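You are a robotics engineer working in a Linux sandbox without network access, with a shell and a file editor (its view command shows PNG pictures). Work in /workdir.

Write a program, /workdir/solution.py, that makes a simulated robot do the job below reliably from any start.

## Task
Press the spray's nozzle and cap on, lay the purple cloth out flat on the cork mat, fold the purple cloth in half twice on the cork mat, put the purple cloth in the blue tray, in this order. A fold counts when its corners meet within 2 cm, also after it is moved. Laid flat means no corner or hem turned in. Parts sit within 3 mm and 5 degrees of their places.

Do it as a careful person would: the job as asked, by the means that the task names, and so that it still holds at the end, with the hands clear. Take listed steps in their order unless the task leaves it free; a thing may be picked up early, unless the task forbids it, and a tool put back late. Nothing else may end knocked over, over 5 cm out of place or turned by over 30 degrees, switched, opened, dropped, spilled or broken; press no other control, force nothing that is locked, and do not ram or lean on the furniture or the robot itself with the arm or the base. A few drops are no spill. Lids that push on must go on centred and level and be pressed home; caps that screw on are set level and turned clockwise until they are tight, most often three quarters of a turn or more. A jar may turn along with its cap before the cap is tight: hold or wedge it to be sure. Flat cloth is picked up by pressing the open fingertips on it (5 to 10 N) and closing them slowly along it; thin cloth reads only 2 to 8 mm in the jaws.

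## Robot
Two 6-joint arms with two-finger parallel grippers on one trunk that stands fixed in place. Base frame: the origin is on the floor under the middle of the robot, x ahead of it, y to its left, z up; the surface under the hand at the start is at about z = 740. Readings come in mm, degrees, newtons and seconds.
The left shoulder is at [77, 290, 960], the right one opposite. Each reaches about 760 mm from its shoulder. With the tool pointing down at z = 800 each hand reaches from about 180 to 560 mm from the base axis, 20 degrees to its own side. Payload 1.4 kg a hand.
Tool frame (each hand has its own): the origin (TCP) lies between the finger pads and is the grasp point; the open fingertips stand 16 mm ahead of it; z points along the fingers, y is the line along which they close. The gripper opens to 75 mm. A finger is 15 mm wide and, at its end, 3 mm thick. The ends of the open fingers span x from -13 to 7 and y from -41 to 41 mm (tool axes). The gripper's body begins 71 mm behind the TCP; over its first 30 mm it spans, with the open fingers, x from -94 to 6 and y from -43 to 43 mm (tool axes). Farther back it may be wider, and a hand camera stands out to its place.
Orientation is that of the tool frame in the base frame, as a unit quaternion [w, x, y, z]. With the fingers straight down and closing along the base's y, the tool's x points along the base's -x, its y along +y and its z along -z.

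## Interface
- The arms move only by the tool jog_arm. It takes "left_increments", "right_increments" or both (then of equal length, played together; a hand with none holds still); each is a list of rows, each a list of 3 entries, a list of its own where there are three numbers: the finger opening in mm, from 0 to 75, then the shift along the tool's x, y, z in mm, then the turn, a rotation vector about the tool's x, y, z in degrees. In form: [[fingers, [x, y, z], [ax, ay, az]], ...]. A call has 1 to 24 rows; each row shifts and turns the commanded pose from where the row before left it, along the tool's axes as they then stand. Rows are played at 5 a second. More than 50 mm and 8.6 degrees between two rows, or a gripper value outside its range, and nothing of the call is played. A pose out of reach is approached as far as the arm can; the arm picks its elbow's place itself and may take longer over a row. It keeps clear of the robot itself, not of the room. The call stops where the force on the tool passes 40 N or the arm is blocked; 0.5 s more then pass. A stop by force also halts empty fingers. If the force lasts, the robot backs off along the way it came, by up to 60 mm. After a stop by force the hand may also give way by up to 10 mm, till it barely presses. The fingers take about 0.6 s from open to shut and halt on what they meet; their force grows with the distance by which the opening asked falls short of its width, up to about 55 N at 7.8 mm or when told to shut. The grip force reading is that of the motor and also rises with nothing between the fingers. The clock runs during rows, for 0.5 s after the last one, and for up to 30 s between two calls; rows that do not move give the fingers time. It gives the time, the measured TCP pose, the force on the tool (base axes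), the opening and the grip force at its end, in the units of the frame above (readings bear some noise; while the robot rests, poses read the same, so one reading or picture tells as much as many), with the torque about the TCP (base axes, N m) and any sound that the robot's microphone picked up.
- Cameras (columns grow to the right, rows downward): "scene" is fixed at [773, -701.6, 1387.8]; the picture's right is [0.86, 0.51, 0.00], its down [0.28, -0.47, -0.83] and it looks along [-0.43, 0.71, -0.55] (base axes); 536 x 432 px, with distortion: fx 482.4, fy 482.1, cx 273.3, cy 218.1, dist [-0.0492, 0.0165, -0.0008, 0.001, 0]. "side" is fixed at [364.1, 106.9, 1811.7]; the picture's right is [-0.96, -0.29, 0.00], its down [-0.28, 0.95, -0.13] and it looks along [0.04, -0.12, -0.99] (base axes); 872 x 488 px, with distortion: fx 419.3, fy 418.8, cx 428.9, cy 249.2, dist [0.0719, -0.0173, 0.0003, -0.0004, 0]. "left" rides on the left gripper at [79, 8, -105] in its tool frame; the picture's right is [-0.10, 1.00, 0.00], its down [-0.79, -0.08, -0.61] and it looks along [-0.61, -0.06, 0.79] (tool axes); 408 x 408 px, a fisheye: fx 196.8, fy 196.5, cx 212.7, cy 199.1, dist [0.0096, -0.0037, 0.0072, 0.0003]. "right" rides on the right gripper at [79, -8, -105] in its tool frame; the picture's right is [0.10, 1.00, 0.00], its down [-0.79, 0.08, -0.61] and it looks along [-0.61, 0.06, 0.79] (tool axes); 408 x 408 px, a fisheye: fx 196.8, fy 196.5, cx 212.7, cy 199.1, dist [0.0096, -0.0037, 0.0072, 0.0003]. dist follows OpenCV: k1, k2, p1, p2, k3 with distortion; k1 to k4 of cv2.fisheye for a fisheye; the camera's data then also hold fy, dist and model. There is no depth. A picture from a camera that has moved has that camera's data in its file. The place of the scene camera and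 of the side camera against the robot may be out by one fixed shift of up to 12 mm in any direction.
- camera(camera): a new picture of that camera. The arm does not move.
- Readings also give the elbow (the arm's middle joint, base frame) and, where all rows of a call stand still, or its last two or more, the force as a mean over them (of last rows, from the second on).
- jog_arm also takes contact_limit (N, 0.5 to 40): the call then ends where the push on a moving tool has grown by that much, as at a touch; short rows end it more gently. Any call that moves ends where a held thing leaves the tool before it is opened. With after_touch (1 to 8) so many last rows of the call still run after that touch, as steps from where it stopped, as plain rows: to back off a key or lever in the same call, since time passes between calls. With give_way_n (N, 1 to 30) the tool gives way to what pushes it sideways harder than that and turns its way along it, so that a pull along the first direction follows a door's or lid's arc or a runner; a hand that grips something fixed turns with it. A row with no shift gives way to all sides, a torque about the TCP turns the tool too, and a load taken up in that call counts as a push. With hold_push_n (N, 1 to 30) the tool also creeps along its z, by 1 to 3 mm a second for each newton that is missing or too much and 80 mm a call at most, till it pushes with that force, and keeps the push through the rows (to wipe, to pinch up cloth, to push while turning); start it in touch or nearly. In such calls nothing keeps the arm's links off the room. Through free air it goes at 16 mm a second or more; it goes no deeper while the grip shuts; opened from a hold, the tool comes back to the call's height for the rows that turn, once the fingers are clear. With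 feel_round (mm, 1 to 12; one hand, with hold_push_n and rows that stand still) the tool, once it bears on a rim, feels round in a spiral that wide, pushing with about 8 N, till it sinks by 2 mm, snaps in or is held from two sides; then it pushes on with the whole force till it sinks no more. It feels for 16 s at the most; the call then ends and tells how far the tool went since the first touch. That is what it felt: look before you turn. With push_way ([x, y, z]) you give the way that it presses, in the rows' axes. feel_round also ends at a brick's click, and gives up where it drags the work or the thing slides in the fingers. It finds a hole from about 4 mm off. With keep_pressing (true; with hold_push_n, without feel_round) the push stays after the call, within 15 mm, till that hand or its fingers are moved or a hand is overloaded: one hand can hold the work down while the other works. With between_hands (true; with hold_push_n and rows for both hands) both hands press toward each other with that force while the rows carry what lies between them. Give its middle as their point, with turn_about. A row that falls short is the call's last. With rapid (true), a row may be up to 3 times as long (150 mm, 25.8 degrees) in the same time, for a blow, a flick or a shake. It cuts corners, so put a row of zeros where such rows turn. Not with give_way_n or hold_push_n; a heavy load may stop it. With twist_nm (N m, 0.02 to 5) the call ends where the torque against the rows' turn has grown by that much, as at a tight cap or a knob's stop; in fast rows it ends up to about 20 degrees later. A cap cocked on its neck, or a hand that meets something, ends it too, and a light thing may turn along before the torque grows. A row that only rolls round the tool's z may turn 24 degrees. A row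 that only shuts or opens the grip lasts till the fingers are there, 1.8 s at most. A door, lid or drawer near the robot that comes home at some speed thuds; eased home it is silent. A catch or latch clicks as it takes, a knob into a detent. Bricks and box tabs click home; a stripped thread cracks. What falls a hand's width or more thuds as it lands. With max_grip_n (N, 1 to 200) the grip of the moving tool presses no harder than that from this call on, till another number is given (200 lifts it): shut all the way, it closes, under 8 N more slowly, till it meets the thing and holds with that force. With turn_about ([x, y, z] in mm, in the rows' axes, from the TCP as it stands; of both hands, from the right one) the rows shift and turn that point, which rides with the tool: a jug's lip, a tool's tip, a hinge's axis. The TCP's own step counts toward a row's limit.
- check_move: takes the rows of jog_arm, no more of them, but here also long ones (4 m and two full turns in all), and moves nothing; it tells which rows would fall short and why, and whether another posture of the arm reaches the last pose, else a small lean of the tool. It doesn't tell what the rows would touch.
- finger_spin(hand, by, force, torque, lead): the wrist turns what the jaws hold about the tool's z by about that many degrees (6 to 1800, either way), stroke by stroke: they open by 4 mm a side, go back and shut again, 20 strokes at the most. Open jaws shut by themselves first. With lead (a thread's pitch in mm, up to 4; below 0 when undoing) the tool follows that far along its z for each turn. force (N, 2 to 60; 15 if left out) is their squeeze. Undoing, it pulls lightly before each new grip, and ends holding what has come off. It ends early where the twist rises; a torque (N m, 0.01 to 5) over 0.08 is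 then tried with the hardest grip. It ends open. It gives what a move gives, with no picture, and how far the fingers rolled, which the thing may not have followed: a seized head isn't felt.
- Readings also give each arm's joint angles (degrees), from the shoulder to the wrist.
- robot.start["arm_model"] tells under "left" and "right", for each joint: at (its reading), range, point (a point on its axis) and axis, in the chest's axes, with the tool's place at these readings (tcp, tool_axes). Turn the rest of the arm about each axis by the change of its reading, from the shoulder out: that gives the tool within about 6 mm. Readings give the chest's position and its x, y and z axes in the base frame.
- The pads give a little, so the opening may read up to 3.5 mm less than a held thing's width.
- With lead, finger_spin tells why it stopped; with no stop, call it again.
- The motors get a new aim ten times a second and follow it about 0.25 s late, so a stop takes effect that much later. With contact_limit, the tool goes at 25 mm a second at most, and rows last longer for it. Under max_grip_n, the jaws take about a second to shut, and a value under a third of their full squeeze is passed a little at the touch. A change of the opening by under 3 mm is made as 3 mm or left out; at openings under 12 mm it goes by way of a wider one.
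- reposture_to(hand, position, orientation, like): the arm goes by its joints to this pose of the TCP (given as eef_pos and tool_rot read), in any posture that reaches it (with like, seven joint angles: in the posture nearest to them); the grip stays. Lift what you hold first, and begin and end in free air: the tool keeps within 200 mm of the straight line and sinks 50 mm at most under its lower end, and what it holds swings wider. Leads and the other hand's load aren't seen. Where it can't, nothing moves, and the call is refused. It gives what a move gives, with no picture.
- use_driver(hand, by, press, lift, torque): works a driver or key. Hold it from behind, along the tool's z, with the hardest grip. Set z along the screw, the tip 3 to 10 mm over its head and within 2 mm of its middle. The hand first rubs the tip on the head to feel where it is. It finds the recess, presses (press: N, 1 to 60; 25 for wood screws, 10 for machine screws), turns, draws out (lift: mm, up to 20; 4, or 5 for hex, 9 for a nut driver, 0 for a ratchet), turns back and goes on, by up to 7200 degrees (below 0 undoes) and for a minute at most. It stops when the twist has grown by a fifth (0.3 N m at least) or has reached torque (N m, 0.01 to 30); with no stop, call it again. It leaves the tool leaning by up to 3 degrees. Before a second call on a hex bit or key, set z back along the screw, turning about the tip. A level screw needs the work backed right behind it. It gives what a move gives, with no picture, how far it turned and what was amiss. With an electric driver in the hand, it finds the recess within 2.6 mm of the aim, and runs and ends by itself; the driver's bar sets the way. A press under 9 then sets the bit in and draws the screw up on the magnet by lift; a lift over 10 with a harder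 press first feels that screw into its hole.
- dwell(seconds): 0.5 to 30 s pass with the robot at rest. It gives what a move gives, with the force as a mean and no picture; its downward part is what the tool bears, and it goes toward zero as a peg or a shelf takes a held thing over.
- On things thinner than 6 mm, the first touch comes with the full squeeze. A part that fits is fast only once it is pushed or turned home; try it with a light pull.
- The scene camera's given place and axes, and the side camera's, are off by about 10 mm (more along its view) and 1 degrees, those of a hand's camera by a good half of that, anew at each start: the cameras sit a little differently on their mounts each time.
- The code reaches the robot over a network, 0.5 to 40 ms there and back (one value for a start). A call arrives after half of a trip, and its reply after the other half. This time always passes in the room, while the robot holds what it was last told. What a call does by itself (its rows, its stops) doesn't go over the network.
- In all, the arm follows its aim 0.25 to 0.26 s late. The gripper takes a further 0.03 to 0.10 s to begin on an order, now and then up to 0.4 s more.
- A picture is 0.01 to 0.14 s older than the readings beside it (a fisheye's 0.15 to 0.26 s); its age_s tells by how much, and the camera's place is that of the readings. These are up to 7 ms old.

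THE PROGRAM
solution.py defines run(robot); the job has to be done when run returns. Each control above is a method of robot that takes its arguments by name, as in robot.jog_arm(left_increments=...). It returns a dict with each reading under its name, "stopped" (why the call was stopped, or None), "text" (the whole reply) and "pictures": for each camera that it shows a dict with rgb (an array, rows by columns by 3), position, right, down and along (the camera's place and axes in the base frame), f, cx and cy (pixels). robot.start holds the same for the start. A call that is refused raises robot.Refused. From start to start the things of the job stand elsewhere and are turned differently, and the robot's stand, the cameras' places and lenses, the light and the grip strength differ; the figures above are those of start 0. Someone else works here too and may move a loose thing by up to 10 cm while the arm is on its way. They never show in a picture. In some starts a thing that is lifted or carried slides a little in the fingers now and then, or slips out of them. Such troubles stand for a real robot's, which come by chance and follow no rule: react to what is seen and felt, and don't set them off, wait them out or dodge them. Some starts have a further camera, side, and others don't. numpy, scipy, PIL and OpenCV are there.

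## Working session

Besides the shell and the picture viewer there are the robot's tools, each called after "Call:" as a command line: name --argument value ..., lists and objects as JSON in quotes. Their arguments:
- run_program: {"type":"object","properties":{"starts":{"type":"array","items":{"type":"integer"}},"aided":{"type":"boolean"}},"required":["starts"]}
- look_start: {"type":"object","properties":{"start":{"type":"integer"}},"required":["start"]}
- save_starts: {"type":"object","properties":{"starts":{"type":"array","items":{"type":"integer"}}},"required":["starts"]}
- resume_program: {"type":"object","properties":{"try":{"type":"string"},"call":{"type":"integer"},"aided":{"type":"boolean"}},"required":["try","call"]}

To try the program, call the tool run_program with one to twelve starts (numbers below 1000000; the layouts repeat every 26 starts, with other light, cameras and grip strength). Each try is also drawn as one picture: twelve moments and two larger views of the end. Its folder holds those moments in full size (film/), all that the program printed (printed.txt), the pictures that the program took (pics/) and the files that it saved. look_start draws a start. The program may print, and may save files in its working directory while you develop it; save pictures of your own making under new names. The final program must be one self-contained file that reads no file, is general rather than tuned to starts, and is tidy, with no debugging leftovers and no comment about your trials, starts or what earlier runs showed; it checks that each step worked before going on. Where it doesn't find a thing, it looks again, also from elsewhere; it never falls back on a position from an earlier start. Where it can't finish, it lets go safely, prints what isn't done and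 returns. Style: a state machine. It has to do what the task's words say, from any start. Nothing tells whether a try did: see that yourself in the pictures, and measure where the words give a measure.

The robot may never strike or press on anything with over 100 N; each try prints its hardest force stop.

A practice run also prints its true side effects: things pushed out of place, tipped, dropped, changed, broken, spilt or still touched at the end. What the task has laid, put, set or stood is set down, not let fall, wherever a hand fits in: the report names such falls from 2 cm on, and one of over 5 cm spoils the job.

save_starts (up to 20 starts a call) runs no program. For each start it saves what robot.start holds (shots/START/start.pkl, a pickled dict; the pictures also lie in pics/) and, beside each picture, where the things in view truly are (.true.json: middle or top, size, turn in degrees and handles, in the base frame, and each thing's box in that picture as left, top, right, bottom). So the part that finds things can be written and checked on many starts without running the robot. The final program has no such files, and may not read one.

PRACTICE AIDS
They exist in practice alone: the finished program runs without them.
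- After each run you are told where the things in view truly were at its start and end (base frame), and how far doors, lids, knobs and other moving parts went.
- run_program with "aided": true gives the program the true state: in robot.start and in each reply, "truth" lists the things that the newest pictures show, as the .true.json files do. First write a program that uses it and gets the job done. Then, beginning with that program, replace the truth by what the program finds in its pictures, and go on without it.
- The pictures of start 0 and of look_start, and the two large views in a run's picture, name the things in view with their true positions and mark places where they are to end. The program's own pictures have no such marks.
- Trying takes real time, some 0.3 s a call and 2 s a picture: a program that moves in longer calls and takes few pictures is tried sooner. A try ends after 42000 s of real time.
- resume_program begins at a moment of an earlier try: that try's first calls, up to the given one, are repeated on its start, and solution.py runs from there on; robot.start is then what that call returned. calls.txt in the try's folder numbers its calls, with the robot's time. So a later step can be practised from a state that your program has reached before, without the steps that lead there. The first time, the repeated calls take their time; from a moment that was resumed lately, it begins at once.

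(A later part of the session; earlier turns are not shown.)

```bash
cd /workdir && cat src/fold.py
```

```text
# ---------------------------------------------------------------- folding and stowing
# For a fold, corners are taken by their edges, led over an arc and laid on the other corners.

class Hold:
    """A corner of the cloth, from which one edge runs along a way and the other to a side.

    To take it, one finger pins the cloth at some depth while the other rakes the edge that lies across the way toward it."""

    OUTSIDE, INSET = 10.0, 14.0

    def __init__(self, quad, way, side, depth):
        axis = np.abs(unit(quad.ways) @ way).argmax() % 2
        line = unit(quad.ways[axis] - quad.ways[axis + 2])
        self.way = line * np.sign(line @ way)
        self.side = np.cross(UP, self.way) * np.sign(np.cross(UP, self.way) @ side)
        self.corner, self.depth = quad.corners[(quad.corners @ (self.way + self.side)).argmin()], depth

    @property
    def pin(self):
        return self.corner + self.way * self.depth + self.side * self.INSET

    def grid(self, onward, aside):
        """Points on the mat at distances from the corner; rows run along the way."""
        return at_height(self.corner, MAT_Z + 2.0) + onward[:, None, None] * self.way + aside[None, :, None] * self.side

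    def sight(self, views, sideways=True):
        """Put the corner where views show it."""
        steps = np.arange(-70.0, 90.0)
        grid = self.grid(steps, steps)
        cloth, ground = (np.max([view.sample(kind(view.image), grid) for view in views], axis=0) for kind in (purple, bare))
        patches = blobs(ndimage.binary_opening((cloth > 0.5) & (ground < 0.5), iterations=2), 600)
        if not patches:
            raise Failed("the cloth's corner is not to be seen")
        cells = np.argwhere(patches[0])
        tip, edges = cells[cells.sum(1).argmin()], []
        for axis in (0, 1):
            lines = np.arange(tip[1 - axis] + 6, min(tip[1 - axis] + 30, len(steps)))
            edges.append(np.median(patches[0].argmax(axis)[lines]) if len(lines) else tip[axis])
        onward, aside = (tip + edges) / 2.0 + steps[0] - 0.5
        self.corner = self.corner + onward * self.way + aside * self.side * sideways
        tag(views[-1], 'corner'); log('   corner', ints([onward, aside]), at_corner(self))


def rake_postures(holds):
    """Postures with level jaws that close along the holds' ways."""
    tilts = np.arange(-35.0, 56.0, 2.5)
    options = {arm: np.vstack([tool_axes(np.full_like(tilts, heading(hold.way) + turn), tilts) for turn in (-90.0, 90.0)])
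               for arm, hold in holds.items()}
    costs = {arm: np.tile((tilts - 12.0) ** 2 / 40.0, 2) + 0.2 * np.abs(wrap(heading(-options[arm][..., 0]) - outward(arm, hold.pin)))
             for arm, hold in holds.items()}
    spots = {arm: hold.pin - hold.way * hold.depth * 0.7 for arm, hold in holds.items()}
    postures, cost = best_postures(spots, options, costs, (0.0, 60.0))
    if cost > 1000.0:
        raise Failed("the cloth's corners are out of reach")
    return spots, postures


def rake(rig, holds, postures, dip, push, clear=14.0):
    """Press the fingertips down, the raking one a dip lower, and shut the jaws toward the pins.

    The hand leads against the finger's friction, and presses less as the jaws come together."""
    def pose(arm, opening, height, ahead=0.0, share=1.0):
        way = holds[arm].way
        axes = from_rotvec(np.cross(way, UP) * np.degrees(share * dip / max(opening, 16.0))) @ postures[arm]
        return tip_pose(holds[arm].pin + way * (ahead - opening / 2.0) + UP * (height - dip / 2.0), axes)

    def command(arm, goal, force):
        give = arm.kin.deflection(arm.q, arm.LINK_GIVE + arm.MOTOR_GIVE) * -force
        (point, axes), (aim, aim_axes) = hovers[arm], arm.aimed
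        return goal[0] + aim - point + give[:3], from_rotvec(give[3:]) @ aim_axes @ axes.T @ goal[1]

    first = max(hold.depth + hold.OUTSIDE for hold in holds.values())
    hovers = {arm: pose(arm, first, clear) for arm in holds}
    rig.play({arm: path(arm.aimed, hovers[arm], 15.0) + [None] for arm in holds}, dict.fromkeys(holds, [first]))
    for _ in range(2):
        settle(rig, hovers)
    rows = [(first, height, 0.0, 1.0, push * share) for height, share in zip([7.0] + [2.0] * 5, (0.0, 0.0, 0.5, 1.0, 1.0, 1.0))]
    for k, opening in enumerate(np.linspace(first, SHUT, 10)[1:]):
        share = np.interp(opening, (4.0, 16.0), (0.25, 1.0))
        rows.append((opening, 2.0, 2.0 * min(k + 1, 3) * share, share, push * share))
    rig.play({arm: [command(arm, pose(arm, *row[:4]), row[4]) for row in rows] + [None] * 3 for arm in holds},
             dict.fromkeys(holds, [row[0] for row in rows]), exact=True, max_grip_n=200.0)
    log('   rake', [(arm.side[0], h.depth, yt(postures[arm]), ints(rot(2, -heading(h.way)) @ (tip_of(arm.pose) - h.pin)), arm.width, round(arm.force[2])) for arm, h in holds.items()])


def take(rig, seen, holds, layers=1):
    """Look at corners from close by, take them and lift them a little. A hand that gets nothing tries again, farther in."""
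    empty = holds
    for views in (seen.views, [], []):
        spots, postures = rake_postures(empty)
        for arm, view in hover(rig, seen, spots, postures).items():
            holds[arm].sight(views + [view], bool(views))
        rake(rig, empty, postures, PAR['dips'][layers - 1], PAR['pushes'][layers - 1])
        rise(rig, list(empty), UP * 14.0)
        held('taken', holds)
        empty = {arm: hold for arm, hold in holds.items() if arm not in holding(rig)}
        if not empty:
            return
        for arm, hold in empty.items():
            arm.fingers(30.0, 3)
            hold.depth += 4.0
    raise Failed("the fingers did not get the cloth")


def let_fall(rig, ways, opening=24.0, sweep=22.0, sink=0.0, swing=0.0):
    """Open the jaws forward along ways, the front finger sinking by so much at most, and draw them on, which lays the held edges over.

    With a swing of 1 the fingertips alone go on, and the hand's body stays where it is."""
    def pose(arm, width, onward):
        way = ways[arm]
        onward += abs(arm.aimed[1][:, 1] @ way) * width / 2.0
        axes = leaning(arm.aimed[1], way, -0.45 * swing * onward)
        drop = abs(axes[2, 1]) * width
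        return tip_pose(tip_of(arm.aimed) + way * onward + UP * (max(drop - sink, 0.0) - drop / 2.0), axes)

    rows = [(width, 0.0) for width in np.linspace(SHUT, opening, 5)[1:]] + [(opening, sweep * k / 6.0) for k in range(7)]
    rig.play({arm: [pose(arm, *row) for row in rows] for arm in ways}, dict.fromkeys(ways, [row[0] for row in rows]))
    rise(rig, list(ways), UP * 50.0)


def put_back(rig, arm, hold):
    """Lay a corner down where it was taken."""
    rig.play({arm: path(arm.aimed, tip_pose(hold.pin + UP * 10.0, arm.aimed[1]), 12.0)})
    let_fall(rig, {arm: -hold.way}, 24.0, 0.0)
    lying('put', {arm: hold})


def take_pair(rig, seen, hold):
    """Take two corners that lie on each other with the right hand. The left hand's camera shows if the lower one stays behind."""
    arm = rig.right
    for _ in range(4):
        take(rig, seen, {arm: hold}, 2)
        rise(rig, [arm], UP * 32.0 + hold.way * 8.0)
        glide(rig, {rig.left: (hold.corner + vec(-60.0, 200.0, 190.0), tool_axes(-50.0, 15.0))})
        view, spots = rig.left.glimpse(), hold.grid(np.arange(14.0, 36.0), np.arange(6.0, 26.0))
        cloth, ground = (np.mean(view.sample(kind(view.image), spots) > 0.5) for kind in (purple, bare))
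        tag(view, 'under'); log('   under', round(float(cloth), 2), round(float(ground), 2)); held('lifted', {arm: hold})
        if arm in holding(rig) and ground >= cloth:
            return
        put_back(rig, arm, hold)
        hold.depth += PAR['more2']
    raise Failed("the fingers did not get both layers")


def leaning(axes, way, degrees):
    """A posture leaned so that the hand's body leads along a way."""
    return from_rotvec(np.cross(UP, way) * degrees) @ axes


def fold_away(rig, holds, goals, pull):
    """Draw the cloth nearer by its held near corners, and lay these on the far ones."""
    def go(starts, ends, stages, step=16.0):
        """Stages are shares of the ways from starts to ends, heights and leans."""
        carry(rig, {arm: [starts[arm] + (ends[arm] - starts[arm]) * share + UP * height for share, height, _ in stages] for arm in holds},
              {arm: [leaning(postures[arm], -back, lean) for *_, lean in stages] for arm in holds}, step)

    def ends():
        return {arm: goal.pin - goal.way * PAR['overs'][0] for arm, goal in goals.items()}

    postures = {arm: tool_axes(heading(-arm.axes[:, 0]), 12.0) for arm in holds}
    first = {arm: at_height(tip_of(arm.pose), MAT_Z) for arm in holds}
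    back = -sum(hold.way for hold in holds.values()) / 2.0
    level = np.clip(min(point[0] for point in first.values()) - 235.0, 0.0, pull)
    starts, top = {arm: point + back * level for arm, point in first.items()}, max(22.0, np.sqrt((pull - level) * 330.0))
    go(first, starts, [(0.03, 22.0, 0.0), (0.35, 22.0, 0.0), (0.7, 22.0, 0.0), (1.0, 22.0, 0.0), (1.0, top, 0.0)], 14.0)
    for goal in goals.values():
        goal.corner = goal.corner + back * max(pull - 15.0, 0.0)
    held('pulled', holds); lying('far', goals, False)
    go(starts, ends(), [(0.04, max(35.0, top), 0.0), (0.2, max(70.0, top), 0.0), (0.42, max(115.0, top), 0.0), (0.6, 98.0, 0.0), (0.74, 70.0, 0.0)])
    for arm, goal in goals.items():
        goal.sight([arm.glimpse()])
    height, lean = PAR['hx'], PAR['lean1']
    go(starts, ends(), [(0.9, height + 22.0, lean), (1.0, height, lean)], 10.0)
    settle(rig, {arm: tip_pose(end + UP * height, arm.aimed[1]) for arm, end in ends().items()})
    lying('down', goals, False)
    let_fall(rig, {arm: -goal.way for arm, goal in goals.items()}, sink=PAR['sink1'])
    lying('laid', goals)


def fold_across(rig, hold, goal):
    """Lay the held end of the once folded cloth on its other end.

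    The hand swings low and wide about the loose end of the new crease, so that the rest of the flap rolls over after it.
    A stage is the hand's bearing from there, its height, its distance against that at the start, and its turn, lean and added tilt."""
    arm = rig.right
    start, end = at_height(tip_of(arm.pose), MAT_Z), goal.pin - goal.way * PAR['overs'][1]
    first, middle = np.degrees(np.arcsin(-arm.axes[2, 0])), (start + end) / 2.0
    leans = np.arange(PAR['lean2'], -11.0, -5.0)
    last = np.array([leaning(tool_axes(heading(hold.way) + 90.0, first - 15.0), hold.way, lean) for lean in leans])
    most = leans[(strain(arm, *tip_pose(end + UP * 14.0, last)) + np.arange(len(leans)) * 10.0).argmin()]
    log('   lean', most)
    for stages in PAR['arc2']:
        points, postures = [], []
        for bearing, height, share, turn, lean, tilt in stages:
            level = np.sqrt(share ** 2 - (max(height - 14.0, 0.0) / norm(start - middle)) ** 2)
            points.append(middle + rot(2, bearing) @ (start - middle) * level + UP * height)
            postures.append(rot(2, turn) @ leaning(tool_axes(heading(hold.way) + 90.0, first + tilt), hold.way, min(lean, most)))
        carry(rig, {arm: points}, {arm: postures}, 13.0)
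        both('arc', arm, hold, goal, postures[-1])
    settle(rig, {arm: tip_pose(points[-1], arm.aimed[1])})
    lying('down', {arm: goal}, False)
    let_fall(rig, {arm: hold.way}, *PAR['fall2'], swing=1.0)
    lying('laid', {arm: goal})


def crease_postures(tips, way, tilt, further=()):
    """Postures for pinching at spots with the jaws closing exactly along a way."""
    postures, cost = pinch_postures({arm: (tip, way, *further) for arm, tip in tips.items()}, 3.0, tilt)
    if cost > 1000.0:
        raise Failed("the cloth's middle is out of reach")
    return {arm: rot(2, wrap(2.0 * (heading(way) - heading(axes[:, 1]))) / 2.0) @ axes for arm, axes in postures.items()}


def over_tray(rig, sights):
    """Views by the left hand's camera from places (x, y from the mat's middle) and yaws, one after the other."""
    for x, y, yaw in sights:
        pose = vec(min(rig.mat.centre[0], 500.0) + x, rig.mat.centre[1] + y, 1000.0), tool_axes(yaw, 35.0)
        glide(rig, {rig.left: pose, rig.right: home(rig.right)}, {rig.left: [OPEN]})
        yield rig.left.look()


def find_tray(rig):
    """Place the tray by the left hand's camera and the fixed ones, from as many places as it takes."""
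    views = [view for view in map(rig.look, rig.fixed) if view.placed]
    for view in over_tray(rig, [(0.0, 260.0, 15.0), (-60.0, 300.0, 0.0), (20.0, 150.0, 40.0)]):
        views.append(view)
        tray = Tray.find([view], rig.mat) or Tray.find(views, rig.mat)
        if tray is not None:
            return tray
    raise Failed("the tray is not to be seen")


def pinch_crease(rig, seen, arm, offset):
    """Take the twice folded cloth by its last crease, at an offset from the middle toward the loose end. Returns the way that it faces.

    One finger pins the cloth while the other rakes the crease toward it."""
    quad, inside, outside = Quad(seen), PAR['in3'], 12.0
    if PAR['how3'] == 'rake':
        hold = Hold(quad, along(-90.0), along(180.0), inside)
        hold.INSET = 73.0 - offset
        spots, postures = rake_postures({arm: hold})
        hover(rig, seen, spots, postures)
        rake(rig, {arm: hold}, postures, 3.5, 11.0, 24.0)
        check_grip(rig, [arm], inside + outside)
        stack('rake', arm)
        return -hold.way
    side = np.cross(quad.ways, UP)[:, 1].argmax()
    way, spot = unit(np.cross(quad.ways[side], UP)), quad.corners[side] + quad.ways[side] / 2.0 - offset * unit(quad.ways[side])
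    tips = {arm: seen.points[norm(seen.points - spot).argmin()] - way * (inside - outside) / 2.0}
    postures = {arm: tool_axes(heading(way) - 90.0, 25.0)}
    if strain(arm, *tip_pose(tips[arm], postures[arm])) > 1000.0:
        postures = crease_postures(tips, way, 25.0)
    hover(rig, seen, tips, postures)
    lower(rig, tips, postures, inside + outside, 22.0, 2)
    stroke(rig, {arm: -way * (inside + outside) / 2.0}, (inside + outside, SHUT), 8.0)
    check_grip(rig, [arm], inside + outside)
    stack('rake', arm)
    return way


def tow(rig, arm, way, offset):
    """Draw the folded cloth, low and crease first, over the tray's rim, and lay it down inside.

    Held off its middle, it trails at a slant. The hand sets out and arrives along that slant, so that the cloth ends square in the tray."""
    slant = rot(2, -np.degrees(np.arctan2(offset, 62.0)))
    lane, end = slant @ rig.tray.axes[:, 1], rig.tray.centre + rig.tray.axes @ vec(offset - 16.0, 62.0, 0.0)
    start, rim = tip_of(arm.aimed), end - lane * 165.0
    t = np.linspace(0.0, 1.0, 9)[1:, None]
    curve = (1 - t) ** 3 * start + 3 * t * (1 - t) ** 2 * (start + slant @ way * 30.0) + 3 * t ** 2 * (1 - t) * (rim - lane * 60.0) + t ** 3 * rim
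    points = [at_height(point, MAT_Z + height) for point, height in zip(curve, PAR['h3'])]
    points += [end - lane * short + UP * height for short, height in PAR['prof3']]
    yaws = heading(np.vstack([slant @ way, np.diff([start] + points, axis=0)]) @ slant) - 90.0
    yaws = ndimage.gaussian_filter1d(yaws, 1.5, mode="nearest")[1:]
    wishes = [leaning(tool_axes(0.7 * yaw, np.clip((norm((point - arm.kin.base)[:2]) - 470.0) / 4.2, 25.0, 52.0)), way, PAR['lean3'])
              for point, yaw in zip(points, yaws)]
    for part in (slice(0, 4), slice(4, 8), slice(8, 10), slice(10, 12)):
        carry(rig, {arm: points[part]}, {arm: wishes[part]}, 14.0)
        stack('tow', arm)
    let_fall(rig, {arm: rig.tray.axes[:, 1]}, *PAR['fall3'])
    stack('free', arm)


def eye_on(rig, point, bearing, elevation, distance=170.0):
    """A view of a point from as near as a hand's camera gets to a bearing and an elevation, or None."""
    options = []
    for arm in rig.arms:
        mount = arm.model.camera_mount()[0]
        for turn, more, farther in ((0, 0, 0), (-15, 0, 0), (15, 0, 0), (0, 15, 0), (0, 0, 60), (-30, 0, 40), (30, 0, 40), (0, 15, 90)):
            way = along(bearing + turn) * np.cos(np.radians(elevation + more)) + UP * np.sin(np.radians(elevation + more))
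            points, sight = point + way * (distance + farther) - POSTURES @ mount, -way @ POSTURES
            cost = strain(arm, points, POSTURES, (0.0, -30.0)) + abs(turn) + more + 0.3 * farther + 0.1 * np.abs(TILTS - 20.0)
            cost += 40.0 * np.abs(sight[:, 1]) + 1000.0 * ((sight[:, 0] < -0.45) | (sight[:, 0] > 0.2) | (sight[:, 2] < 0.7))
            options.append((cost.min(), arm, points[cost.argmin()], POSTURES[cost.argmin()]))
    cost, arm, *pose = min(options, key=lambda option: option[0])
    if cost > 1000.0:
        return None
    glide(rig, {each: pose if each is arm else home(each) for each in rig.arms}, {arm: [OPEN]})
    return arm.look()
```

```bash
cd /workdir && cat src/cloth.py
```

```text
# ---------------------------------------------------------------- handling the cloth

SHUT = 1.2


def outline_in(views, plan, z=MAT_Z + 2.0):
    """The outline of the largest patch of cloth that views show, or None."""
    round_brush = cv2.getStructuringElement(cv2.MORPH_ELLIPSE, (9, 9))
    patches = blobs(cv2.morphologyEx(cloth_map(views, plan, z).astype(np.uint8), cv2.MORPH_CLOSE, round_brush), 4000)
    return Outline(patches[0], plan, views) if patches else None


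def survey(rig, aside=0.0):
    """The cloth's outline, seen from above by both hands' cameras, which follow it if it lies off the mat's middle."""
    centre = rig.mat.centre
    plan = TopMap(centre - [260.0, 400.0, 0.0], centre + [340.0, 520.0, 0.0])
    for otherwise in (150.0, -70.0, 0.0):
        poses = {arm: (vec(min(centre[0] - 90.0, 410.0), centre[1] + arm.kin.sign * 150.0 + aside, 1010.0),
                       tool_axes(aside / 6.0 - arm.kin.sign * 25.0, 22.0)) for arm in rig.arms}
        glide(rig, poses, {arm: [OPEN] for arm in rig.arms})
        found = outline_in([arm.look() for arm in rig.arms], plan)
        better = otherwise if found is None else np.clip(found.centre[1] - centre[1], -70.0, 150.0)
        if found is not None and abs(better - aside) < 120.0:
            return found
        aside = better
    raise Failed("the cloth is not to be seen")


def pinch_postures(spots, weight, tilt=10.0):
    """Postures for the hands at spots, and their cost.

    A spot is a point for the fingertips, a direction that the jaws are to be near, and any further points to be reached."""
    costs = {arm: weight * np.abs(wrap(2.0 * (YAWS + 90.0 - heading(jaws)))) / 2.0 + 0.15 * np.abs(wrap(YAWS - outward(arm, tip)))
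             + 0.7 * np.abs(TILTS - tilt) + np.maximum(TILTS - 30.0, 0.0) + sum(strain(arm, *tip_pose(point, POSTURES)) for point in further)
             for arm, (tip, jaws, *further) in spots.items()}
    return best_postures({arm: spot[0] for arm, spot in spots.items()}, dict.fromkeys(spots, POSTURES), costs, (0.0, 70.0))


def hover(rig, seen, tips, postures):
    """Bring the hands over spots of the cloth and check that it still lies as it was seen. Returns the hands' views."""
    goals = {arm: tip_pose(tips[arm] + UP * 115.0, postures[arm]) if arm in tips else home(arm)
             for arm in rig.arms if arm not in holding(rig)}
    glide(rig, goals)
    rig.play({arm: path(arm.aimed, tip_pose(tips[arm] + UP * 70.0, postures[arm])) for arm in tips})
    views = {}
    for arm, tip in tips.items():
        if norm(tip_of(arm.pose) - tip - UP * 70.0) > 25.0:
            raise Failed(f"the {arm.side} hand did not get over the cloth")
        view = views[arm] = arm.look()
        view.origin, view.axes = arm.model.camera(arm.q)
        near = (norm(seen.plan.xy - tip[:2]) < 70.0) & (ndimage.distance_transform_edt(seen.mask) > 8.0)
        missing = np.mean(seen.plan.of(view, bare(view.image), MAT_Z + 2.0)[near] > 0.5)
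        log('   hover', arm.side, yt(postures[arm]), round(float(missing), 2))
        if missing > 0.15:
            raise Failed("the cloth is not where it was seen")
    return views


def press(arm, poses, push, grips=None, **options):
    """Play poses while the fingertips are pressed down."""
    return arm.play(poses, grips, hold_push_n=push, push_way=(arm.axes.T @ -UP).tolist(), max_grip_n=200.0, **options)


def stroke(rig, shifts, openings, push):
    """Hand by hand, press the fingertips down and move the fingers from one opening to another while the hand shifts."""
    wait, rows = 9, 7
    for arm, shift in shifts.items():
        poses = [None] * wait + [(arm.aimed[0] + shift * k / rows, arm.aimed[1]) for k in range(1, rows + 1)] + [None]
        press(arm, poses, push, [openings[0]] * wait + list(np.linspace(*openings, rows + 1)[1:]))


def lower(rig, tips, postures, opening, height=12.0, rounds=1):
    """Bring the open fingertips to a height over spots, placed so that they land on them under a push."""
    goals = {arm: tip_pose(tips[arm] - 7.0 * at_height(postures[arm][:, 2], 0.0) + UP * height, postures[arm]) for arm in tips}
    rig.play({arm: path(arm.aimed, goals[arm], 15.0) + [None] for arm in tips}, dict.fromkeys(tips, [opening]))
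    for _ in range(rounds):
        settle(rig, goals)


def pinch(rig, tips, postures, opening, shifts=None):
    """Pinch the cloth up at spots. A hand that gets nothing tries once more, pressing harder."""
    lower(rig, tips, postures, opening)
    stroke(rig, shifts or dict.fromkeys(tips, np.zeros(3)), (opening, SHUT), 7.0)
    log('   pinch', [(arm.side[0], (tip_of(arm.pose) - tips[arm]).round(1).tolist(), arm.width, arm.force[2]) for arm in tips])
    for arm in set(tips) - set(holding(rig)):
        rise(rig, [arm], UP * 12.0)
        lower(rig, {arm: at_height(tip_of(arm.pose), MAT_Z)}, postures, opening)
        stroke(rig, {arm: np.zeros(3)}, (opening, SHUT), 10.0)
        log('   repinch', arm.side, arm.width)
    check_grip(rig, list(tips), opening)


def check_grip(rig, arms, opening):
    if set(holding(rig)) != set(arms):
        release(rig, arms, opening)
        raise Failed("the fingers did not get the cloth")


def settle(rig, goals):
    """Work off what the soft joints have left of a move."""
    fixes = {arm: (arm.aimed[0] + 0.85 * (point - arm.point), from_rotvec(0.7 * to_rotvec(axes @ arm.axes.T)) @ arm.aimed[1])
             for arm, (point, axes) in goals.items()}
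    rig.play({arm: [fix, None] for arm, fix in fixes.items()})


def rise(rig, arms, by=UP * 70.0):
    rig.play({arm: path(arm.pose, (arm.point + by, arm.axes), 12.0) for arm in arms})


def release(rig, arms, opening=40.0):
    rig.play(dict.fromkeys(arms, [None] * 4), dict.fromkeys(arms, np.linspace(SHUT, opening, 5)[1:]))
    rise(rig, arms)


def holding(rig):
    return [arm for arm in rig.arms if arm.grip == SHUT and 0.4 < arm.width < 14.0]


def waypoints(stages, step=60.0):
    """Points at most a step apart on the straight ways between stages, without the first."""
    points = []
    for a, b in zip(stages, stages[1:]):
        count = int(np.ceil(max(np.abs(b - a).max(), 1.0) / step))
        points += [a + (b - a) * k / count for k in range(1, count + 1)]
    return points


def carry(rig, ways, wishes, step=22.0):
    """Lead the cloth along ways, and check that it stays in the hands."""
    poses, cost = plan_carry({arm: arm.aimed for arm in ways}, ways, wishes, step)
    if cost > 1000.0:
        raise Failed("the hands cannot follow the way that the cloth has to go")
    stopped = rig.play(poses)
    if stopped or set(holding(rig)) != set(ways):
        raise Failed(f"the cloth was not carried all the way ({stopped or 'it left the fingers'})")


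def work_place(rig):
    """Where the flat cloth's middle is to lie: all on the mat, as handy as may be, and with room between it and the bottle."""
    x, y, _ = rig.posts["bottle"][0]
    beside = min(abs(x - strip_edge(rig) + 14.0), abs(x - rig.mat.centre[0] + 110.0))
    least = y + 128.0 + np.sqrt(max(145.0 ** 2 - beside ** 2, 95.0 ** 2))
    return rig.mat.centre + np.clip(vec(450.0, max(least, -80.0), MAT_Z) - rig.mat.centre, [-16.0, -24.0, 0.0], [16.0, 22.0, 0.0])


def strip_edge(rig):
    """How far ahead the once folded cloth's loose edges are to lie."""
    return max(rig.mat.centre[0] - 30.0, 430.0)


def drape(rig, arm):
    """Let the cloth hang from one hand and draw it across the mat, so that its lowest corner trails."""
    tip, side = tip_of(arm.aimed), arm.kin.sign
    middle = vec(min(rig.mat.centre[0], 470.0), *rig.mat.centre[1:])
    way = waypoints([tip, at_height(tip, max(tip[2], MAT_Z + 120.0)), middle + vec(0.0, side * 290.0, 340.0),
                     middle + vec(0.0, side * -50.0, 40.0), middle + vec(0.0, side * -130.0, 16.0)])
    carry(rig, {arm: way}, {arm: [tool_axes(side * -45.0, 15.0)] * len(way)}, 26.0)
    release(rig, [arm])


def fetch(rig, seen, corners, depth=24.0):
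    """Take the first of some corners that a hand reaches well, and drape the cloth from it."""
    options = []
    for rank, corner in enumerate(corners):
        tip = corner.point + unit(corner.inward + unit(seen.centre - corner.point)) * depth
        for arm in rig.arms:
            postures, cost = pinch_postures({arm: (tip, np.cross(UP, corner.inward))}, 0.3)
            options.append((cost + 40.0 * rank + 60.0 * (arm is rig.right), arm, tip, postures))
    cost, arm, tip, postures = min(options, key=lambda option: option[0])
    if cost > 1000.0:
        raise Failed("the cloth is out of reach")
    hover(rig, seen, {arm: tip}, postures)
    pinch(rig, {arm: tip}, postures, 52.0)
    drape(rig, arm)


class Span:
    """Both hands holding the cloth. A stage is the middle between them, their line's turn from the y axis and their distance."""

    def __init__(self, rig):
        self.rig = rig
        self.first = self.stage()
        self.axes = {arm: rot(2, -self.first[3]) @ arm.axes for arm in rig.arms}

    def stage(self):
        left, right = (tip_of(arm.aimed) for arm in self.rig.arms)
        return np.r_[(left + right) / 2.0, wrap(heading(left - right) - 90.0), norm((left - right)[:2])]

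    def go(self, stages, step=22.0, lean=0.0):
        """Go through stages, leaning the hands about their line by the end."""
        scale = vec(1.0, 1.0, 1.0, 3.0, 1.0)
        way = [stage / scale for stage in waypoints([stage * scale for stage in [self.stage()] + stages])]
        leans = np.linspace(0.0, lean, len(way) + 1)[1:]
        ways = {arm: [w[:3] + arm.kin.sign * w[4] / 2.0 * along(90.0 + w[3]) for w in way] for arm in self.axes}
        wishes = {arm: [rot(2, w[3]) @ rot(1, -more) @ axes for w, more in zip(way, leans)] for arm, axes in self.axes.items()}
        carry(self.rig, ways, wishes, step)

    def tension(self):
        left, right = self.rig.arms
        return float((right.force - left.force) @ unit(left.point - right.point)) / 2.0

    def stretch(self, most):
        """Draw the hands apart till the cloth is taut. Returns their distance."""
        stage, slack = self.stage(), None
        for _ in range(20):
            if stage[4] > most:
                break
            step = 4.0 if slack is not None and self.tension() > slack + 1.0 else 8.0
            out = along(90.0 + stage[3]) * step / 2.0
            self.rig.play({arm: [(arm.aimed[0] + arm.kin.sign * out, arm.aimed[1]), None, None] for arm in self.axes}, exact=True)
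            stage = self.stage()
            slack = min(self.tension(), 1.5) if slack is None else slack
            if self.tension() > slack + 2.5:
                break
        log('   tension', round(self.tension(), 1), round(norm(tip_of(self.rig.left.pose) - tip_of(self.rig.right.pose))), round(stage[4]))
        return stage[4] + PAR['ease']


def hem_cost(seen, first, second):
    """How little the outline from one corner to another looks like a whole hem with clean corners."""
    chord = second.point - first.point
    stretch = seen.stretch(first.index, first.index + (second.index - first.index) % len(seen.points))
    bend = np.abs(np.cross(stretch - first.point, unit(chord))[:, 2]).max()
    length = 0.5 * max(SIDE - 6.0 - norm(chord), 0.0) + 1.5 * max(norm(chord) - SIDE - 6.0, 0.0)
    return length + 0.6 * bend + sum(0.3 * max(90.0 - c.angle, 0.0) + 0.6 * max(c.angle - 92.0, 0.0) for c in (first, second))


def grip_spot(corner, depth):
    return corner.point + corner.inward * depth, np.cross(UP, corner.inward)


def choose_grips(rig, seen, corners, last, depth):
    """The two corners to spread the cloth from, other than those held last: spots and postures for the hands."""
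    pairs = [(hem_cost(seen, a, b) + 60.0 * all(any(norm((c.point - p)[:2]) < 65.0 for p in last) for c in (a, b)), a, b)
             for a in corners for b in corners if norm(a.point - b.point) > 150.0]
    options = []
    for unlike, *pair in sorted(pairs, key=lambda pair: pair[0])[:5]:
        for ends in (pair, pair[::-1]):
            turn = abs(wrap(heading(ends[0].point - ends[1].point) - 90.0))
            if turn < 115.0:
                spots = {arm: grip_spot(corner, depth) for arm, corner in zip(rig.arms, ends)}
                postures, cost = pinch_postures(spots, PAR['jw'])
                toward = (seen.centre - ends[0].point) @ np.cross(ends[0].point - ends[1].point, UP) > 0.0
                options.append((unlike + 0.06 * cost + 0.1 * turn + 6.0 * toward + 1000.0 * (cost > 1000.0), unlike,
                                {arm: spot[0] for arm, spot in spots.items()}, postures))
    cost, *best = min(options, key=lambda option: option[0], default=[1000.0])
    return best if cost < 1000.0 else None


def spread(rig, seen, tips, postures, opening=44.0):
    """Hang the cloth taut between both hands and lay it on the mat, the held edge leading. Returns where that edge ends."""
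    def gathered(arm, axes, line):
        return 0.5 * opening * abs(axes[:, 1] @ line) * line

    hover(rig, seen, tips, postures)
    line = unit(tips[rig.left] - tips[rig.right])
    pinch(rig, tips, postures, opening, {arm: -arm.kin.sign * gathered(arm, postures[arm], line) - UP for arm in tips})
    span, place = Span(rig), work_place(rig)
    first = span.first
    way = -np.sign((seen.centre - first[:3]) @ along(first[3]))
    end = place[0] + way * 112.0
    start = np.clip(end - way * 390.0, 240.0, 710.0)

    def stage(x, z):
        return vec(x, place[1], MAT_Z + z, 0.0, width)

    width = first[4]
    span.go([first + vec(0.0, 0.0, 110.0, 0.0, 0.0), stage(np.clip(first[0], 380.0, 500.0), 320.0)], 30.0)
    width = span.stretch(330.0)
    span.go([stage(start, 315.0)], 30.0)
    spy('hang')
    level = max(abs(end - start) - 275.0, 71.0)
    span.go([stage(start + way * 70.0, 240.0), stage(start + way * level, 240.0)] + [stage(end - way * back, z) for back, z in PAR['prof']])
    costs = {arm: angle_between(POSTURES, span.axes[arm]) + angle_between(POSTURES, arm.axes)
             + strain(arm, *tip_pose(tip_of(arm.aimed), halfway(POSTURES, arm.axes)), spare=-5.0) for arm in tips}
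    level_postures, cost = best_postures({arm: tip_of(arm.aimed) for arm in tips}, dict.fromkeys(tips, POSTURES), costs)
    if cost > 1000.0:
        release(rig, rig.arms)
        return []
    log('   laid', way, first[3], first[4], width, [(yt(span.axes[a]), yt(level_postures[a])) for a in tips])
    rig.play({arm: path(arm.aimed, tip_pose(tip_of(arm.aimed), level_postures[arm])) for arm in tips})
    spy('laid')
    shifts = {arm: arm.kin.sign * gathered(arm, arm.axes, along(90.0)) + way * gathered(arm, arm.axes, along(0.0)) for arm in tips}
    stroke(rig, shifts, (SHUT, opening), 4.0)
    ends = [tip_of(arm.pose) for arm in tips]
    rise(rig, rig.arms)
    return ends
```

```bash
cd /workdir && cat src/job.py src/main.py
```

```text
# ---------------------------------------------------------------- the job

class Job:
    """The state machine. Each state does one step, checks it and returns the next state."""

    # Places over the mat's middle (x, y outward, z) and postures (yaw, tilt, lean) from which a hand sees the mat.
    SIGHTS = [(-80, 250, 250, -20, 0, 0), (-20, 150, 200, -60, 15, 0), (40, 130, 185, 20, 25, 10), (-60, 110, 130, -90, -15, 10),
              (-60, 120, 230, 40, -10, -15), (60, 200, 220, -30, 35, 0), (-110, 170, 185, -30, 10, -20)]
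    # Places (x, y from the mat's middle) and postures (yaw, tilt) from which the right hand sees the spray's parts.
    LOOKOUTS = [(-150, -230, -15, 0), (-40, -330, 35, 20), (0, -150, -45, 20), (60, -200, -10, 35), (-100, -100, 0, 10),
                (-100, -380, 60, -5), (-140, -140, -70, -15)]

    def __init__(self, robot):
        self.rig = Rig(robot)
        self.left, self.right = self.rig.arms
        self.loose = [Nozzle, Cap]
        self.bottle = self.part = self.seen = self.hold = self.goal = None
        self.held_last, self.areas = [], []
        self.visits, self.recheck = {}, self.locate_tray

    def count(self, name, most):
        """Count one more go at something, and give up if there have been too many."""
        self.visits[name] = self.visits.get(name, 0) + 1
        if self.visits[name] > most:
            raise GiveUp(f"{name} did not work in {most} goes")
        return self.visits[name]

    def calibrate(self):
        """Find the mat, and fit both arms' models and the fixed cameras to it."""
        rig = self.rig
        self.count("finding the mat", 3)
        rig.mat = Mat.find([View(rig.picture(name)) for name in rig.fixed])
        if rig.mat is None:
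            raise Failed("the mat is not to be seen")
        middle = vec(np.clip(rig.mat.centre[0], 420.0, 470.0), *rig.mat.centre[1:])
        glide(rig, {arm: home(arm) for arm in rig.arms}, {arm: [OPEN] for arm in rig.arms})
        for arm in rig.arms:
            side = arm.kin.sign
            for x, y, z, yaw, tilt, lean in self.SIGHTS:
                pose = middle + vec(x, side * y, z), tool_axes(side * yaw, tilt, side * lean)
                if arm.margin(*pose) > 2.0:
                    glide(rig, {arm: pose})
                    arm.look()
            glide(rig, {arm: home(arm)})
            if len(arm.model.poses) < 4:
                raise Failed(f"the {arm.side} hand's camera does not show the mat")
        return self.find_parts

    def find_parts(self):
        """Look over the bench for the bottle and the loose parts."""
        rig, arm, kind = self.rig, self.right, self.loose[0]
        go = self.count(f"putting the {kind.name} on", 9)
        views = [rig.look("scene")]
        views = views if rig.fixed["scene"] is not None else []
        wanted = [each for each in (Cap, Bottle, Nozzle) if each in self.loose + [Bottle] and not isinstance(arm.held, each)]
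        rig.posts = {}
        for x, y, yaw, tilt in self.LOOKOUTS:
            pose = vec(max(min(rig.mat.centre[0], 500.0) + x, 290.0), rig.mat.centre[1] + y, 985.0), tool_axes(yaw, tilt)
            if strain(arm, *pose) < 1000.0:
                glide(rig, {arm: pose}, None if arm.held else {arm: [OPEN]})
                views.append(arm.look())
            if len(views) > 3:
                found = {}
                for each in wanted:
                    found[each] = each.find(views, rig.mat, [part for part in found.values() if part])
                if all(found.values()):
                    break
        st('found', 'bottle', 'nozzle', 'cap')
        rig.posts = {part.name: part.post for part in found.values() if part}
        if found[Bottle] is None:
            raise Failed("the bottle is not to be seen standing on the bench")
        self.bottle, self.part = found[Bottle], found.get(kind)
        self.bottle.orient(views)
        return self.push_part if arm.held else self.inspect_part if self.part else self.check_part

    def inspect_part(self):
        """See from close by how the part rests."""
        arm, part, views = self.right, self.part, []
        out = outward(arm, part.centre)
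        for turn in (-35.0, 35.0, None, 90.0, -90.0):
            turn = wrap(2.0 * (heading(self.part.axis) - out)) / 2.0 if turn is None else turn
            views.append(peek(arm, part.centre, out + turn))
            if len(views) > 1:
                self.part = type(part).rested(views, self.rig.mat, part.centre, (3.5, 1.5, 0.5, 0.2))
                log('   inspect', self.part.centre, self.part.axis, [round(self.part.agreement(view), 2) for view in views])
                st('seen', part.name)
                if max(self.part.agreement(view) for view in views[-2:]) < 0.6:
                    raise Failed(f"the {part.name} is not where it was seen")
                if self.part.orient(views):
                    self.rig.posts[part.name] = self.part.post
                    return self.take_part if self.part.axis[2] < -0.7 else self.turn_part
        raise Failed(f"the {part.name}'s open end is not to be seen")

    def turn_part(self):
        self.count(f"standing the {self.part.name} up", 8)
        self.part = turn_over(self.right, self.part)
        return self.inspect_part

    def take_part(self):
        """Pick the standing part up with a tilt of the hand that also suits the push."""
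        arm, part = self.right, self.part
        picks = grasp_poses(arm, part, FINE)[1] + 0.1 * np.abs(wrap(FINE_YAWS - outward(arm, part.centre)))
        puts = pressing_costs(arm, self.bottle, part.seat + part.hold, FINE)
        costs = picks + puts.reshape(-1, 72).min(1).repeat(72) + np.abs(FINE_TILTS - 10.0)
        log('   take', yt(FINE[costs.argmin()]), costs.min(), picks[costs.argmin()])
        awkward = costs.min() > puts.min() + 100.0 or FINE_TILTS[costs.argmin()] > max(FINE_TILTS[puts.argmin()], 10.0) + 6.0
        if awkward and norm(part.centre - free_spot(self.rig, part)) > 80.0:
            self.count(f"fetching the {part.name}", 4)
            grasp(arm, part, FINE[(picks + np.abs(FINE_TILTS - 10.0)).argmin()])
            self.part = type(part)(put_aside(arm) + UP * part.height)
            return self.inspect_part
        grasp(arm, part, FINE[costs.argmin()])
        return self.push_part

    def push_part(self):
        if not push_on(self.right, self.bottle):
            put_aside(self.right)
            raise Failed("the part did not go on the bottle")
        let_go(self.right)
        return self.check_part

    def check_part(self):
        """Measure how high the part sits on the bottle."""
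        arm, bottle, kind = self.right, self.bottle, self.loose[0]
        views = [peek(arm, bottle.foot + UP * 80.0, outward(arm, bottle.centre) + turn) for turn in (55.0, -55.0)]
        bottle.fit(views, (3.0, 1.0, 0.3, 0.1))
        self.rig.posts["bottle"] = bottle.post
        seat = bottle.foot + UP * (kind.seat + kind.length / 2)
        part = kind(seat + UP * 8.0, -UP).fit(views, (3.5, 1.0, 0.3, 0.1), [UP])
        proud = part.centre[2] - seat[2]
        log('RESULT', kind.name, part.centre - seat, [round(each.agreement(view), 2) for view in views for each in (part, bottle)])
        st('end', kind.name, 'bottle')
        if max(part.agreement(view) for view in views) < 0.45:
            raise Failed(f"the {kind.name} is not on the bottle")
        if proud > 1.8 and self.count(f"pressing the {kind.name} home", 99) <= 3:
            press_home(arm, bottle, kind)
            return self.check_part
        if proud > 3.0:
            raise GiveUp(f"the {kind.name} sits {proud:.0f} mm too high")
        self.loose.pop(0)
        return self.find_parts if self.loose else self.locate_tray

    def locate_tray(self):
        self.count("finding the tray", 4)
        self.rig.tray = find_tray(self.rig)
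        return self.look_at_cloth

    def shun_bottle(self, margin):
        place, radius, top = self.bottle.post
        self.rig.posts = {"bottle": (place, radius + margin, top + margin / 2.0 - Cap.length),
                          "cap": (place, Cap.radius + margin, top + margin / 2.0)}

    def on_mat(self, points):
        return (np.abs(self.rig.mat.local(points)) < MAT_HALF + 2.0).all()

    def look_at_cloth(self):
        """Tell from the cloth's outline whether it lies flat on the mat, or else how to open it further."""
        self.count("laying the cloth flat", 70)
        self.recheck = self.look_at_cloth
        self.shun_bottle(22.0)
        seen = self.seen = survey(self.rig)
        quad = Quad(seen)
        show(seen, quad, 'look')
        leeway = min(sum(area > 0.9 for area in self.areas), 3)
        straight = quad.sides.min() > SIDE - 20.0 - leeway and max(quad.gaps.max(), quad.wobble) < 12.5 + leeway
        if straight and seen.area > 0.928 - 0.003 * leeway and self.on_mat(quad.corners):
            self.held_last, self.areas = [], []
            return self.fold_first
        self.areas.append(seen.area)
        stuck = len(self.areas) > 4 and max(self.areas[-4:]) < min(max(self.areas[:-4]) + 0.03, 0.88)
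        away = np.abs(self.rig.mat.local(seen.centre)).max() > 170.0
        return self.fetch_cloth if stuck or away else self.spread_cloth

    def fetch_cloth(self):
        """Bring the cloth to the mat with one hand, which also shakes its folds out."""
        self.held_last, self.areas = [], []
        fetch(self.rig, self.seen, sorted(self.seen.corners, key=lambda corner: norm(corner.point - self.rig.mat.centre) + corner.angle))
        return self.look_at_cloth

    def spread_cloth(self):
        """Spread the cloth from two corners. While it stays doubled, pinch farther in, which takes the upper layer alone."""
        doubled = len(self.areas) > 1 and self.areas[-1] < min(self.areas[-2] + 0.05, 0.72)
        draw('spread')
        if self.seen.area > 0.66 and not doubled:
            return self.spread_from(self.seen.corners, *PAR['fine'])
        return self.spread_from(self.seen.corners, 46.0 if doubled else 26.0, 44.0)

    def spread_from(self, corners, depth, opening):
        grips = choose_grips(self.rig, self.seen, corners, self.held_last, depth)
        if grips is None:
            return self.fetch_cloth
        unlike, tips, postures = grips
        mark(tips, unlike)
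        self.held_last = list(tips.values())
        self.held_last = spread(self.rig, self.seen, tips, postures, opening)
        return self.look_at_cloth

    def fold_first(self):
        """Fold the near edge onto the far one, and leave the strip at the near side of the mat."""
        rig, quad = self.rig, Quad(self.seen)
        self.count("folding the cloth", 14)
        before(); draw('fold1')
        self.shun_bottle(8.0)
        bottom = Hold(quad, along(-90.0), along(180.0), PAR['pre'])
        if PAR['pre'] and strain(self.left, *tip_pose(bottom.pin, tool_axes(0.0, 35.0))) < 1000.0:
            take(rig, self.seen, {self.left: bottom})
            put_back(rig, self.left, bottom)
        holds = {arm: Hold(quad, along(0.0), along(-90.0 * arm.kin.sign), PAR['depth1']) for arm in rig.arms}
        take(rig, self.seen, holds)
        goals = {arm: Hold(quad, along(180.0), hold.side, hold.depth) for arm, hold in holds.items()}
        fold_away(rig, holds, goals, max(quad.corners[:, 0].max() - strip_edge(rig), 0.0))
        return self.check_first

    def check_first(self):
        """Where one half juts out beyond the other, the outline is wider or longer than half the cloth."""
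        self.recheck = self.check_first
        self.seen = survey(self.rig)
        quad = Quad(self.seen)
        show(self.seen, quad, 'fold1')
        short, long = np.sort(quad.sides).reshape(2, 2)
        if not (self.on_mat(quad.corners) and 135.0 < short[0] and short[1] < PAR['short'] and SIDE - 14.0 < long[0] and long[1] < SIDE + PAR['long']):
            return self.start_over("the first fold's corners do not meet", self.open_strip)
        return self.take_end

    def open_strip(self):
        """Spread the once folded cloth from the corners of its upper half."""
        return self.spread_from([corner for corner in self.seen.corners if corner.point[0] > self.seen.centre[0]], 36.0, 44.0)

    def open_square(self):
        """Shake the twice folded cloth out from the loose corner of its top layer."""
        loose = along(-45.0)
        fetch(self.rig, self.seen, sorted(self.seen.corners, key=lambda corner: -corner.point @ loose), 42.0)
        return self.look_at_cloth

    def take_end(self):
        """Take the strip's left end by its loose corners."""
        draw('fold2')
        self.hold, self.goal = (Hold(Quad(self.seen), along(way), along(180.0), PAR['depth2']) for way in (-90.0, 90.0))
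        self.goal.sight(self.seen.views)
        take_pair(self.rig, self.seen, self.hold)
        self.goal.depth = self.hold.depth
        return self.fold_second

    def fold_second(self):
        """Fold the strip's left end onto its right one."""
        fold_across(self.rig, self.hold, self.goal)
        return self.check_second

    def neat(self, quad):
        """Whether an outline is that of four layers with their corners together."""
        return 128.0 < quad.sides.min() and quad.sides.max() < PAR['quarter']

    def check_second(self):
        self.recheck = self.check_second
        self.seen = survey(self.rig)
        quad = Quad(self.seen)
        show(self.seen, quad, 'fold2')
        if not (self.on_mat(quad.corners) and self.neat(quad)):
            return self.start_over("the second fold's corners do not meet", self.open_square)
        return self.stow_cloth

    def stow_cloth(self):
        rig = self.rig
        self.count("putting the cloth in the tray", 10)
        rig.tray = find_tray(rig)
        draw('stow')
        offset = np.clip(750.0 - rig.tray.centre[0], 15.0, PAR['g3'])
        tow(rig, self.left, pinch_crease(rig, self.seen, self.left, offset), offset)
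        return self.check_tray

    def check_tray(self):
        """See that the cloth lies inside the tray and is still folded."""
        rig = self.rig
        self.recheck = self.check_tray
        views = list(over_tray(rig, [(30.0, 230.0, 25.0), (20.0, 370.0, -10.0)]))
        seen = outline_in(views, self.seen.plan, Tray.FLOOR + 3.0)
        if seen is None:
            return self.start_over("the cloth is not in the tray", self.look_at_cloth)
        self.seen = seen
        quad = Quad(seen)
        show(seen, quad, 'tray')
        if np.abs(rig.tray.local(seen.points)).max() > Tray.HALF + 4.0 or not self.neat(quad):
            return self.start_over("the cloth does not lie folded in the tray", self.open_square)
        return self.finish

    def start_over(self, reason, state):
        print(f"{reason}: laying it out again")
        self.held_last, self.areas, self.recheck = [], [], self.look_at_cloth
        return state

    def finish(self):
        glide(self.rig, {arm: home(arm) for arm in self.rig.arms})
        print("The nozzle and the cap are on, and the cloth lies in the tray, folded twice.")

    def recover(self):
        """Get the hands clear after a step that did not work, and start again from what is to be seen."""
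        rig = self.rig
        if rig.mat is None:
            return self.calibrate
        if not self.loose:
            self.put_cloth_down()
        for arm in rig.arms:
            if arm.held is None and arm.width < 30.0:
                arm.fingers(arm.width + 20.0, 3)
            if arm.point[2] < 940.0:
                arm.move(at_height(arm.point, min(arm.point[2] + 100.0, 950.0)), arm.axes, step=15.0)
        return self.find_parts if self.loose else self.recheck

    def put_cloth_down(self):
        """Lay down a cloth that is still held."""
        arms = holding(self.rig)
        if len(arms) == 2:
            self.rig.play({arm: path(arm.aimed, tip_pose(at_height(tip_of(arm.aimed), MAT_Z + 25.0), arm.aimed[1]), 20.0) for arm in arms})
            release(self.rig, arms)
        elif arms:
            other = self.left if arms[0] is self.right else self.right
            glide(self.rig, {other: home(other)}, {other: [OPEN]})
            drape(self.rig, arms[0])

    def stand_down(self, reason):
        """Let go of everything safely and tell what is left undone."""
        try:
            if self.right.held is not None:
                put_aside(self.right)
            self.recover()
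        except (Failed, self.rig.robot.Refused) as trouble:
            print(f"The hands could not be got clear: {trouble}")
        undone = [f"the {kind.name} is not on" for kind in self.loose] + ["the cloth does not lie folded twice in the tray"]
        print(f"Not done: {', '.join(undone)} ({reason}).")


def run(robot):
    job = Job(robot)
    state = job.calibrate
    try:
        while state is not None:
            try:
                state = state()
            except (Failed, robot.Refused) as trouble:
                print(f"{state.__name__}: {trouble}")
                job.count("recovering", 60)
                state = job.recover
    except GiveUp as reason:
        job.stand_down(reason)
```

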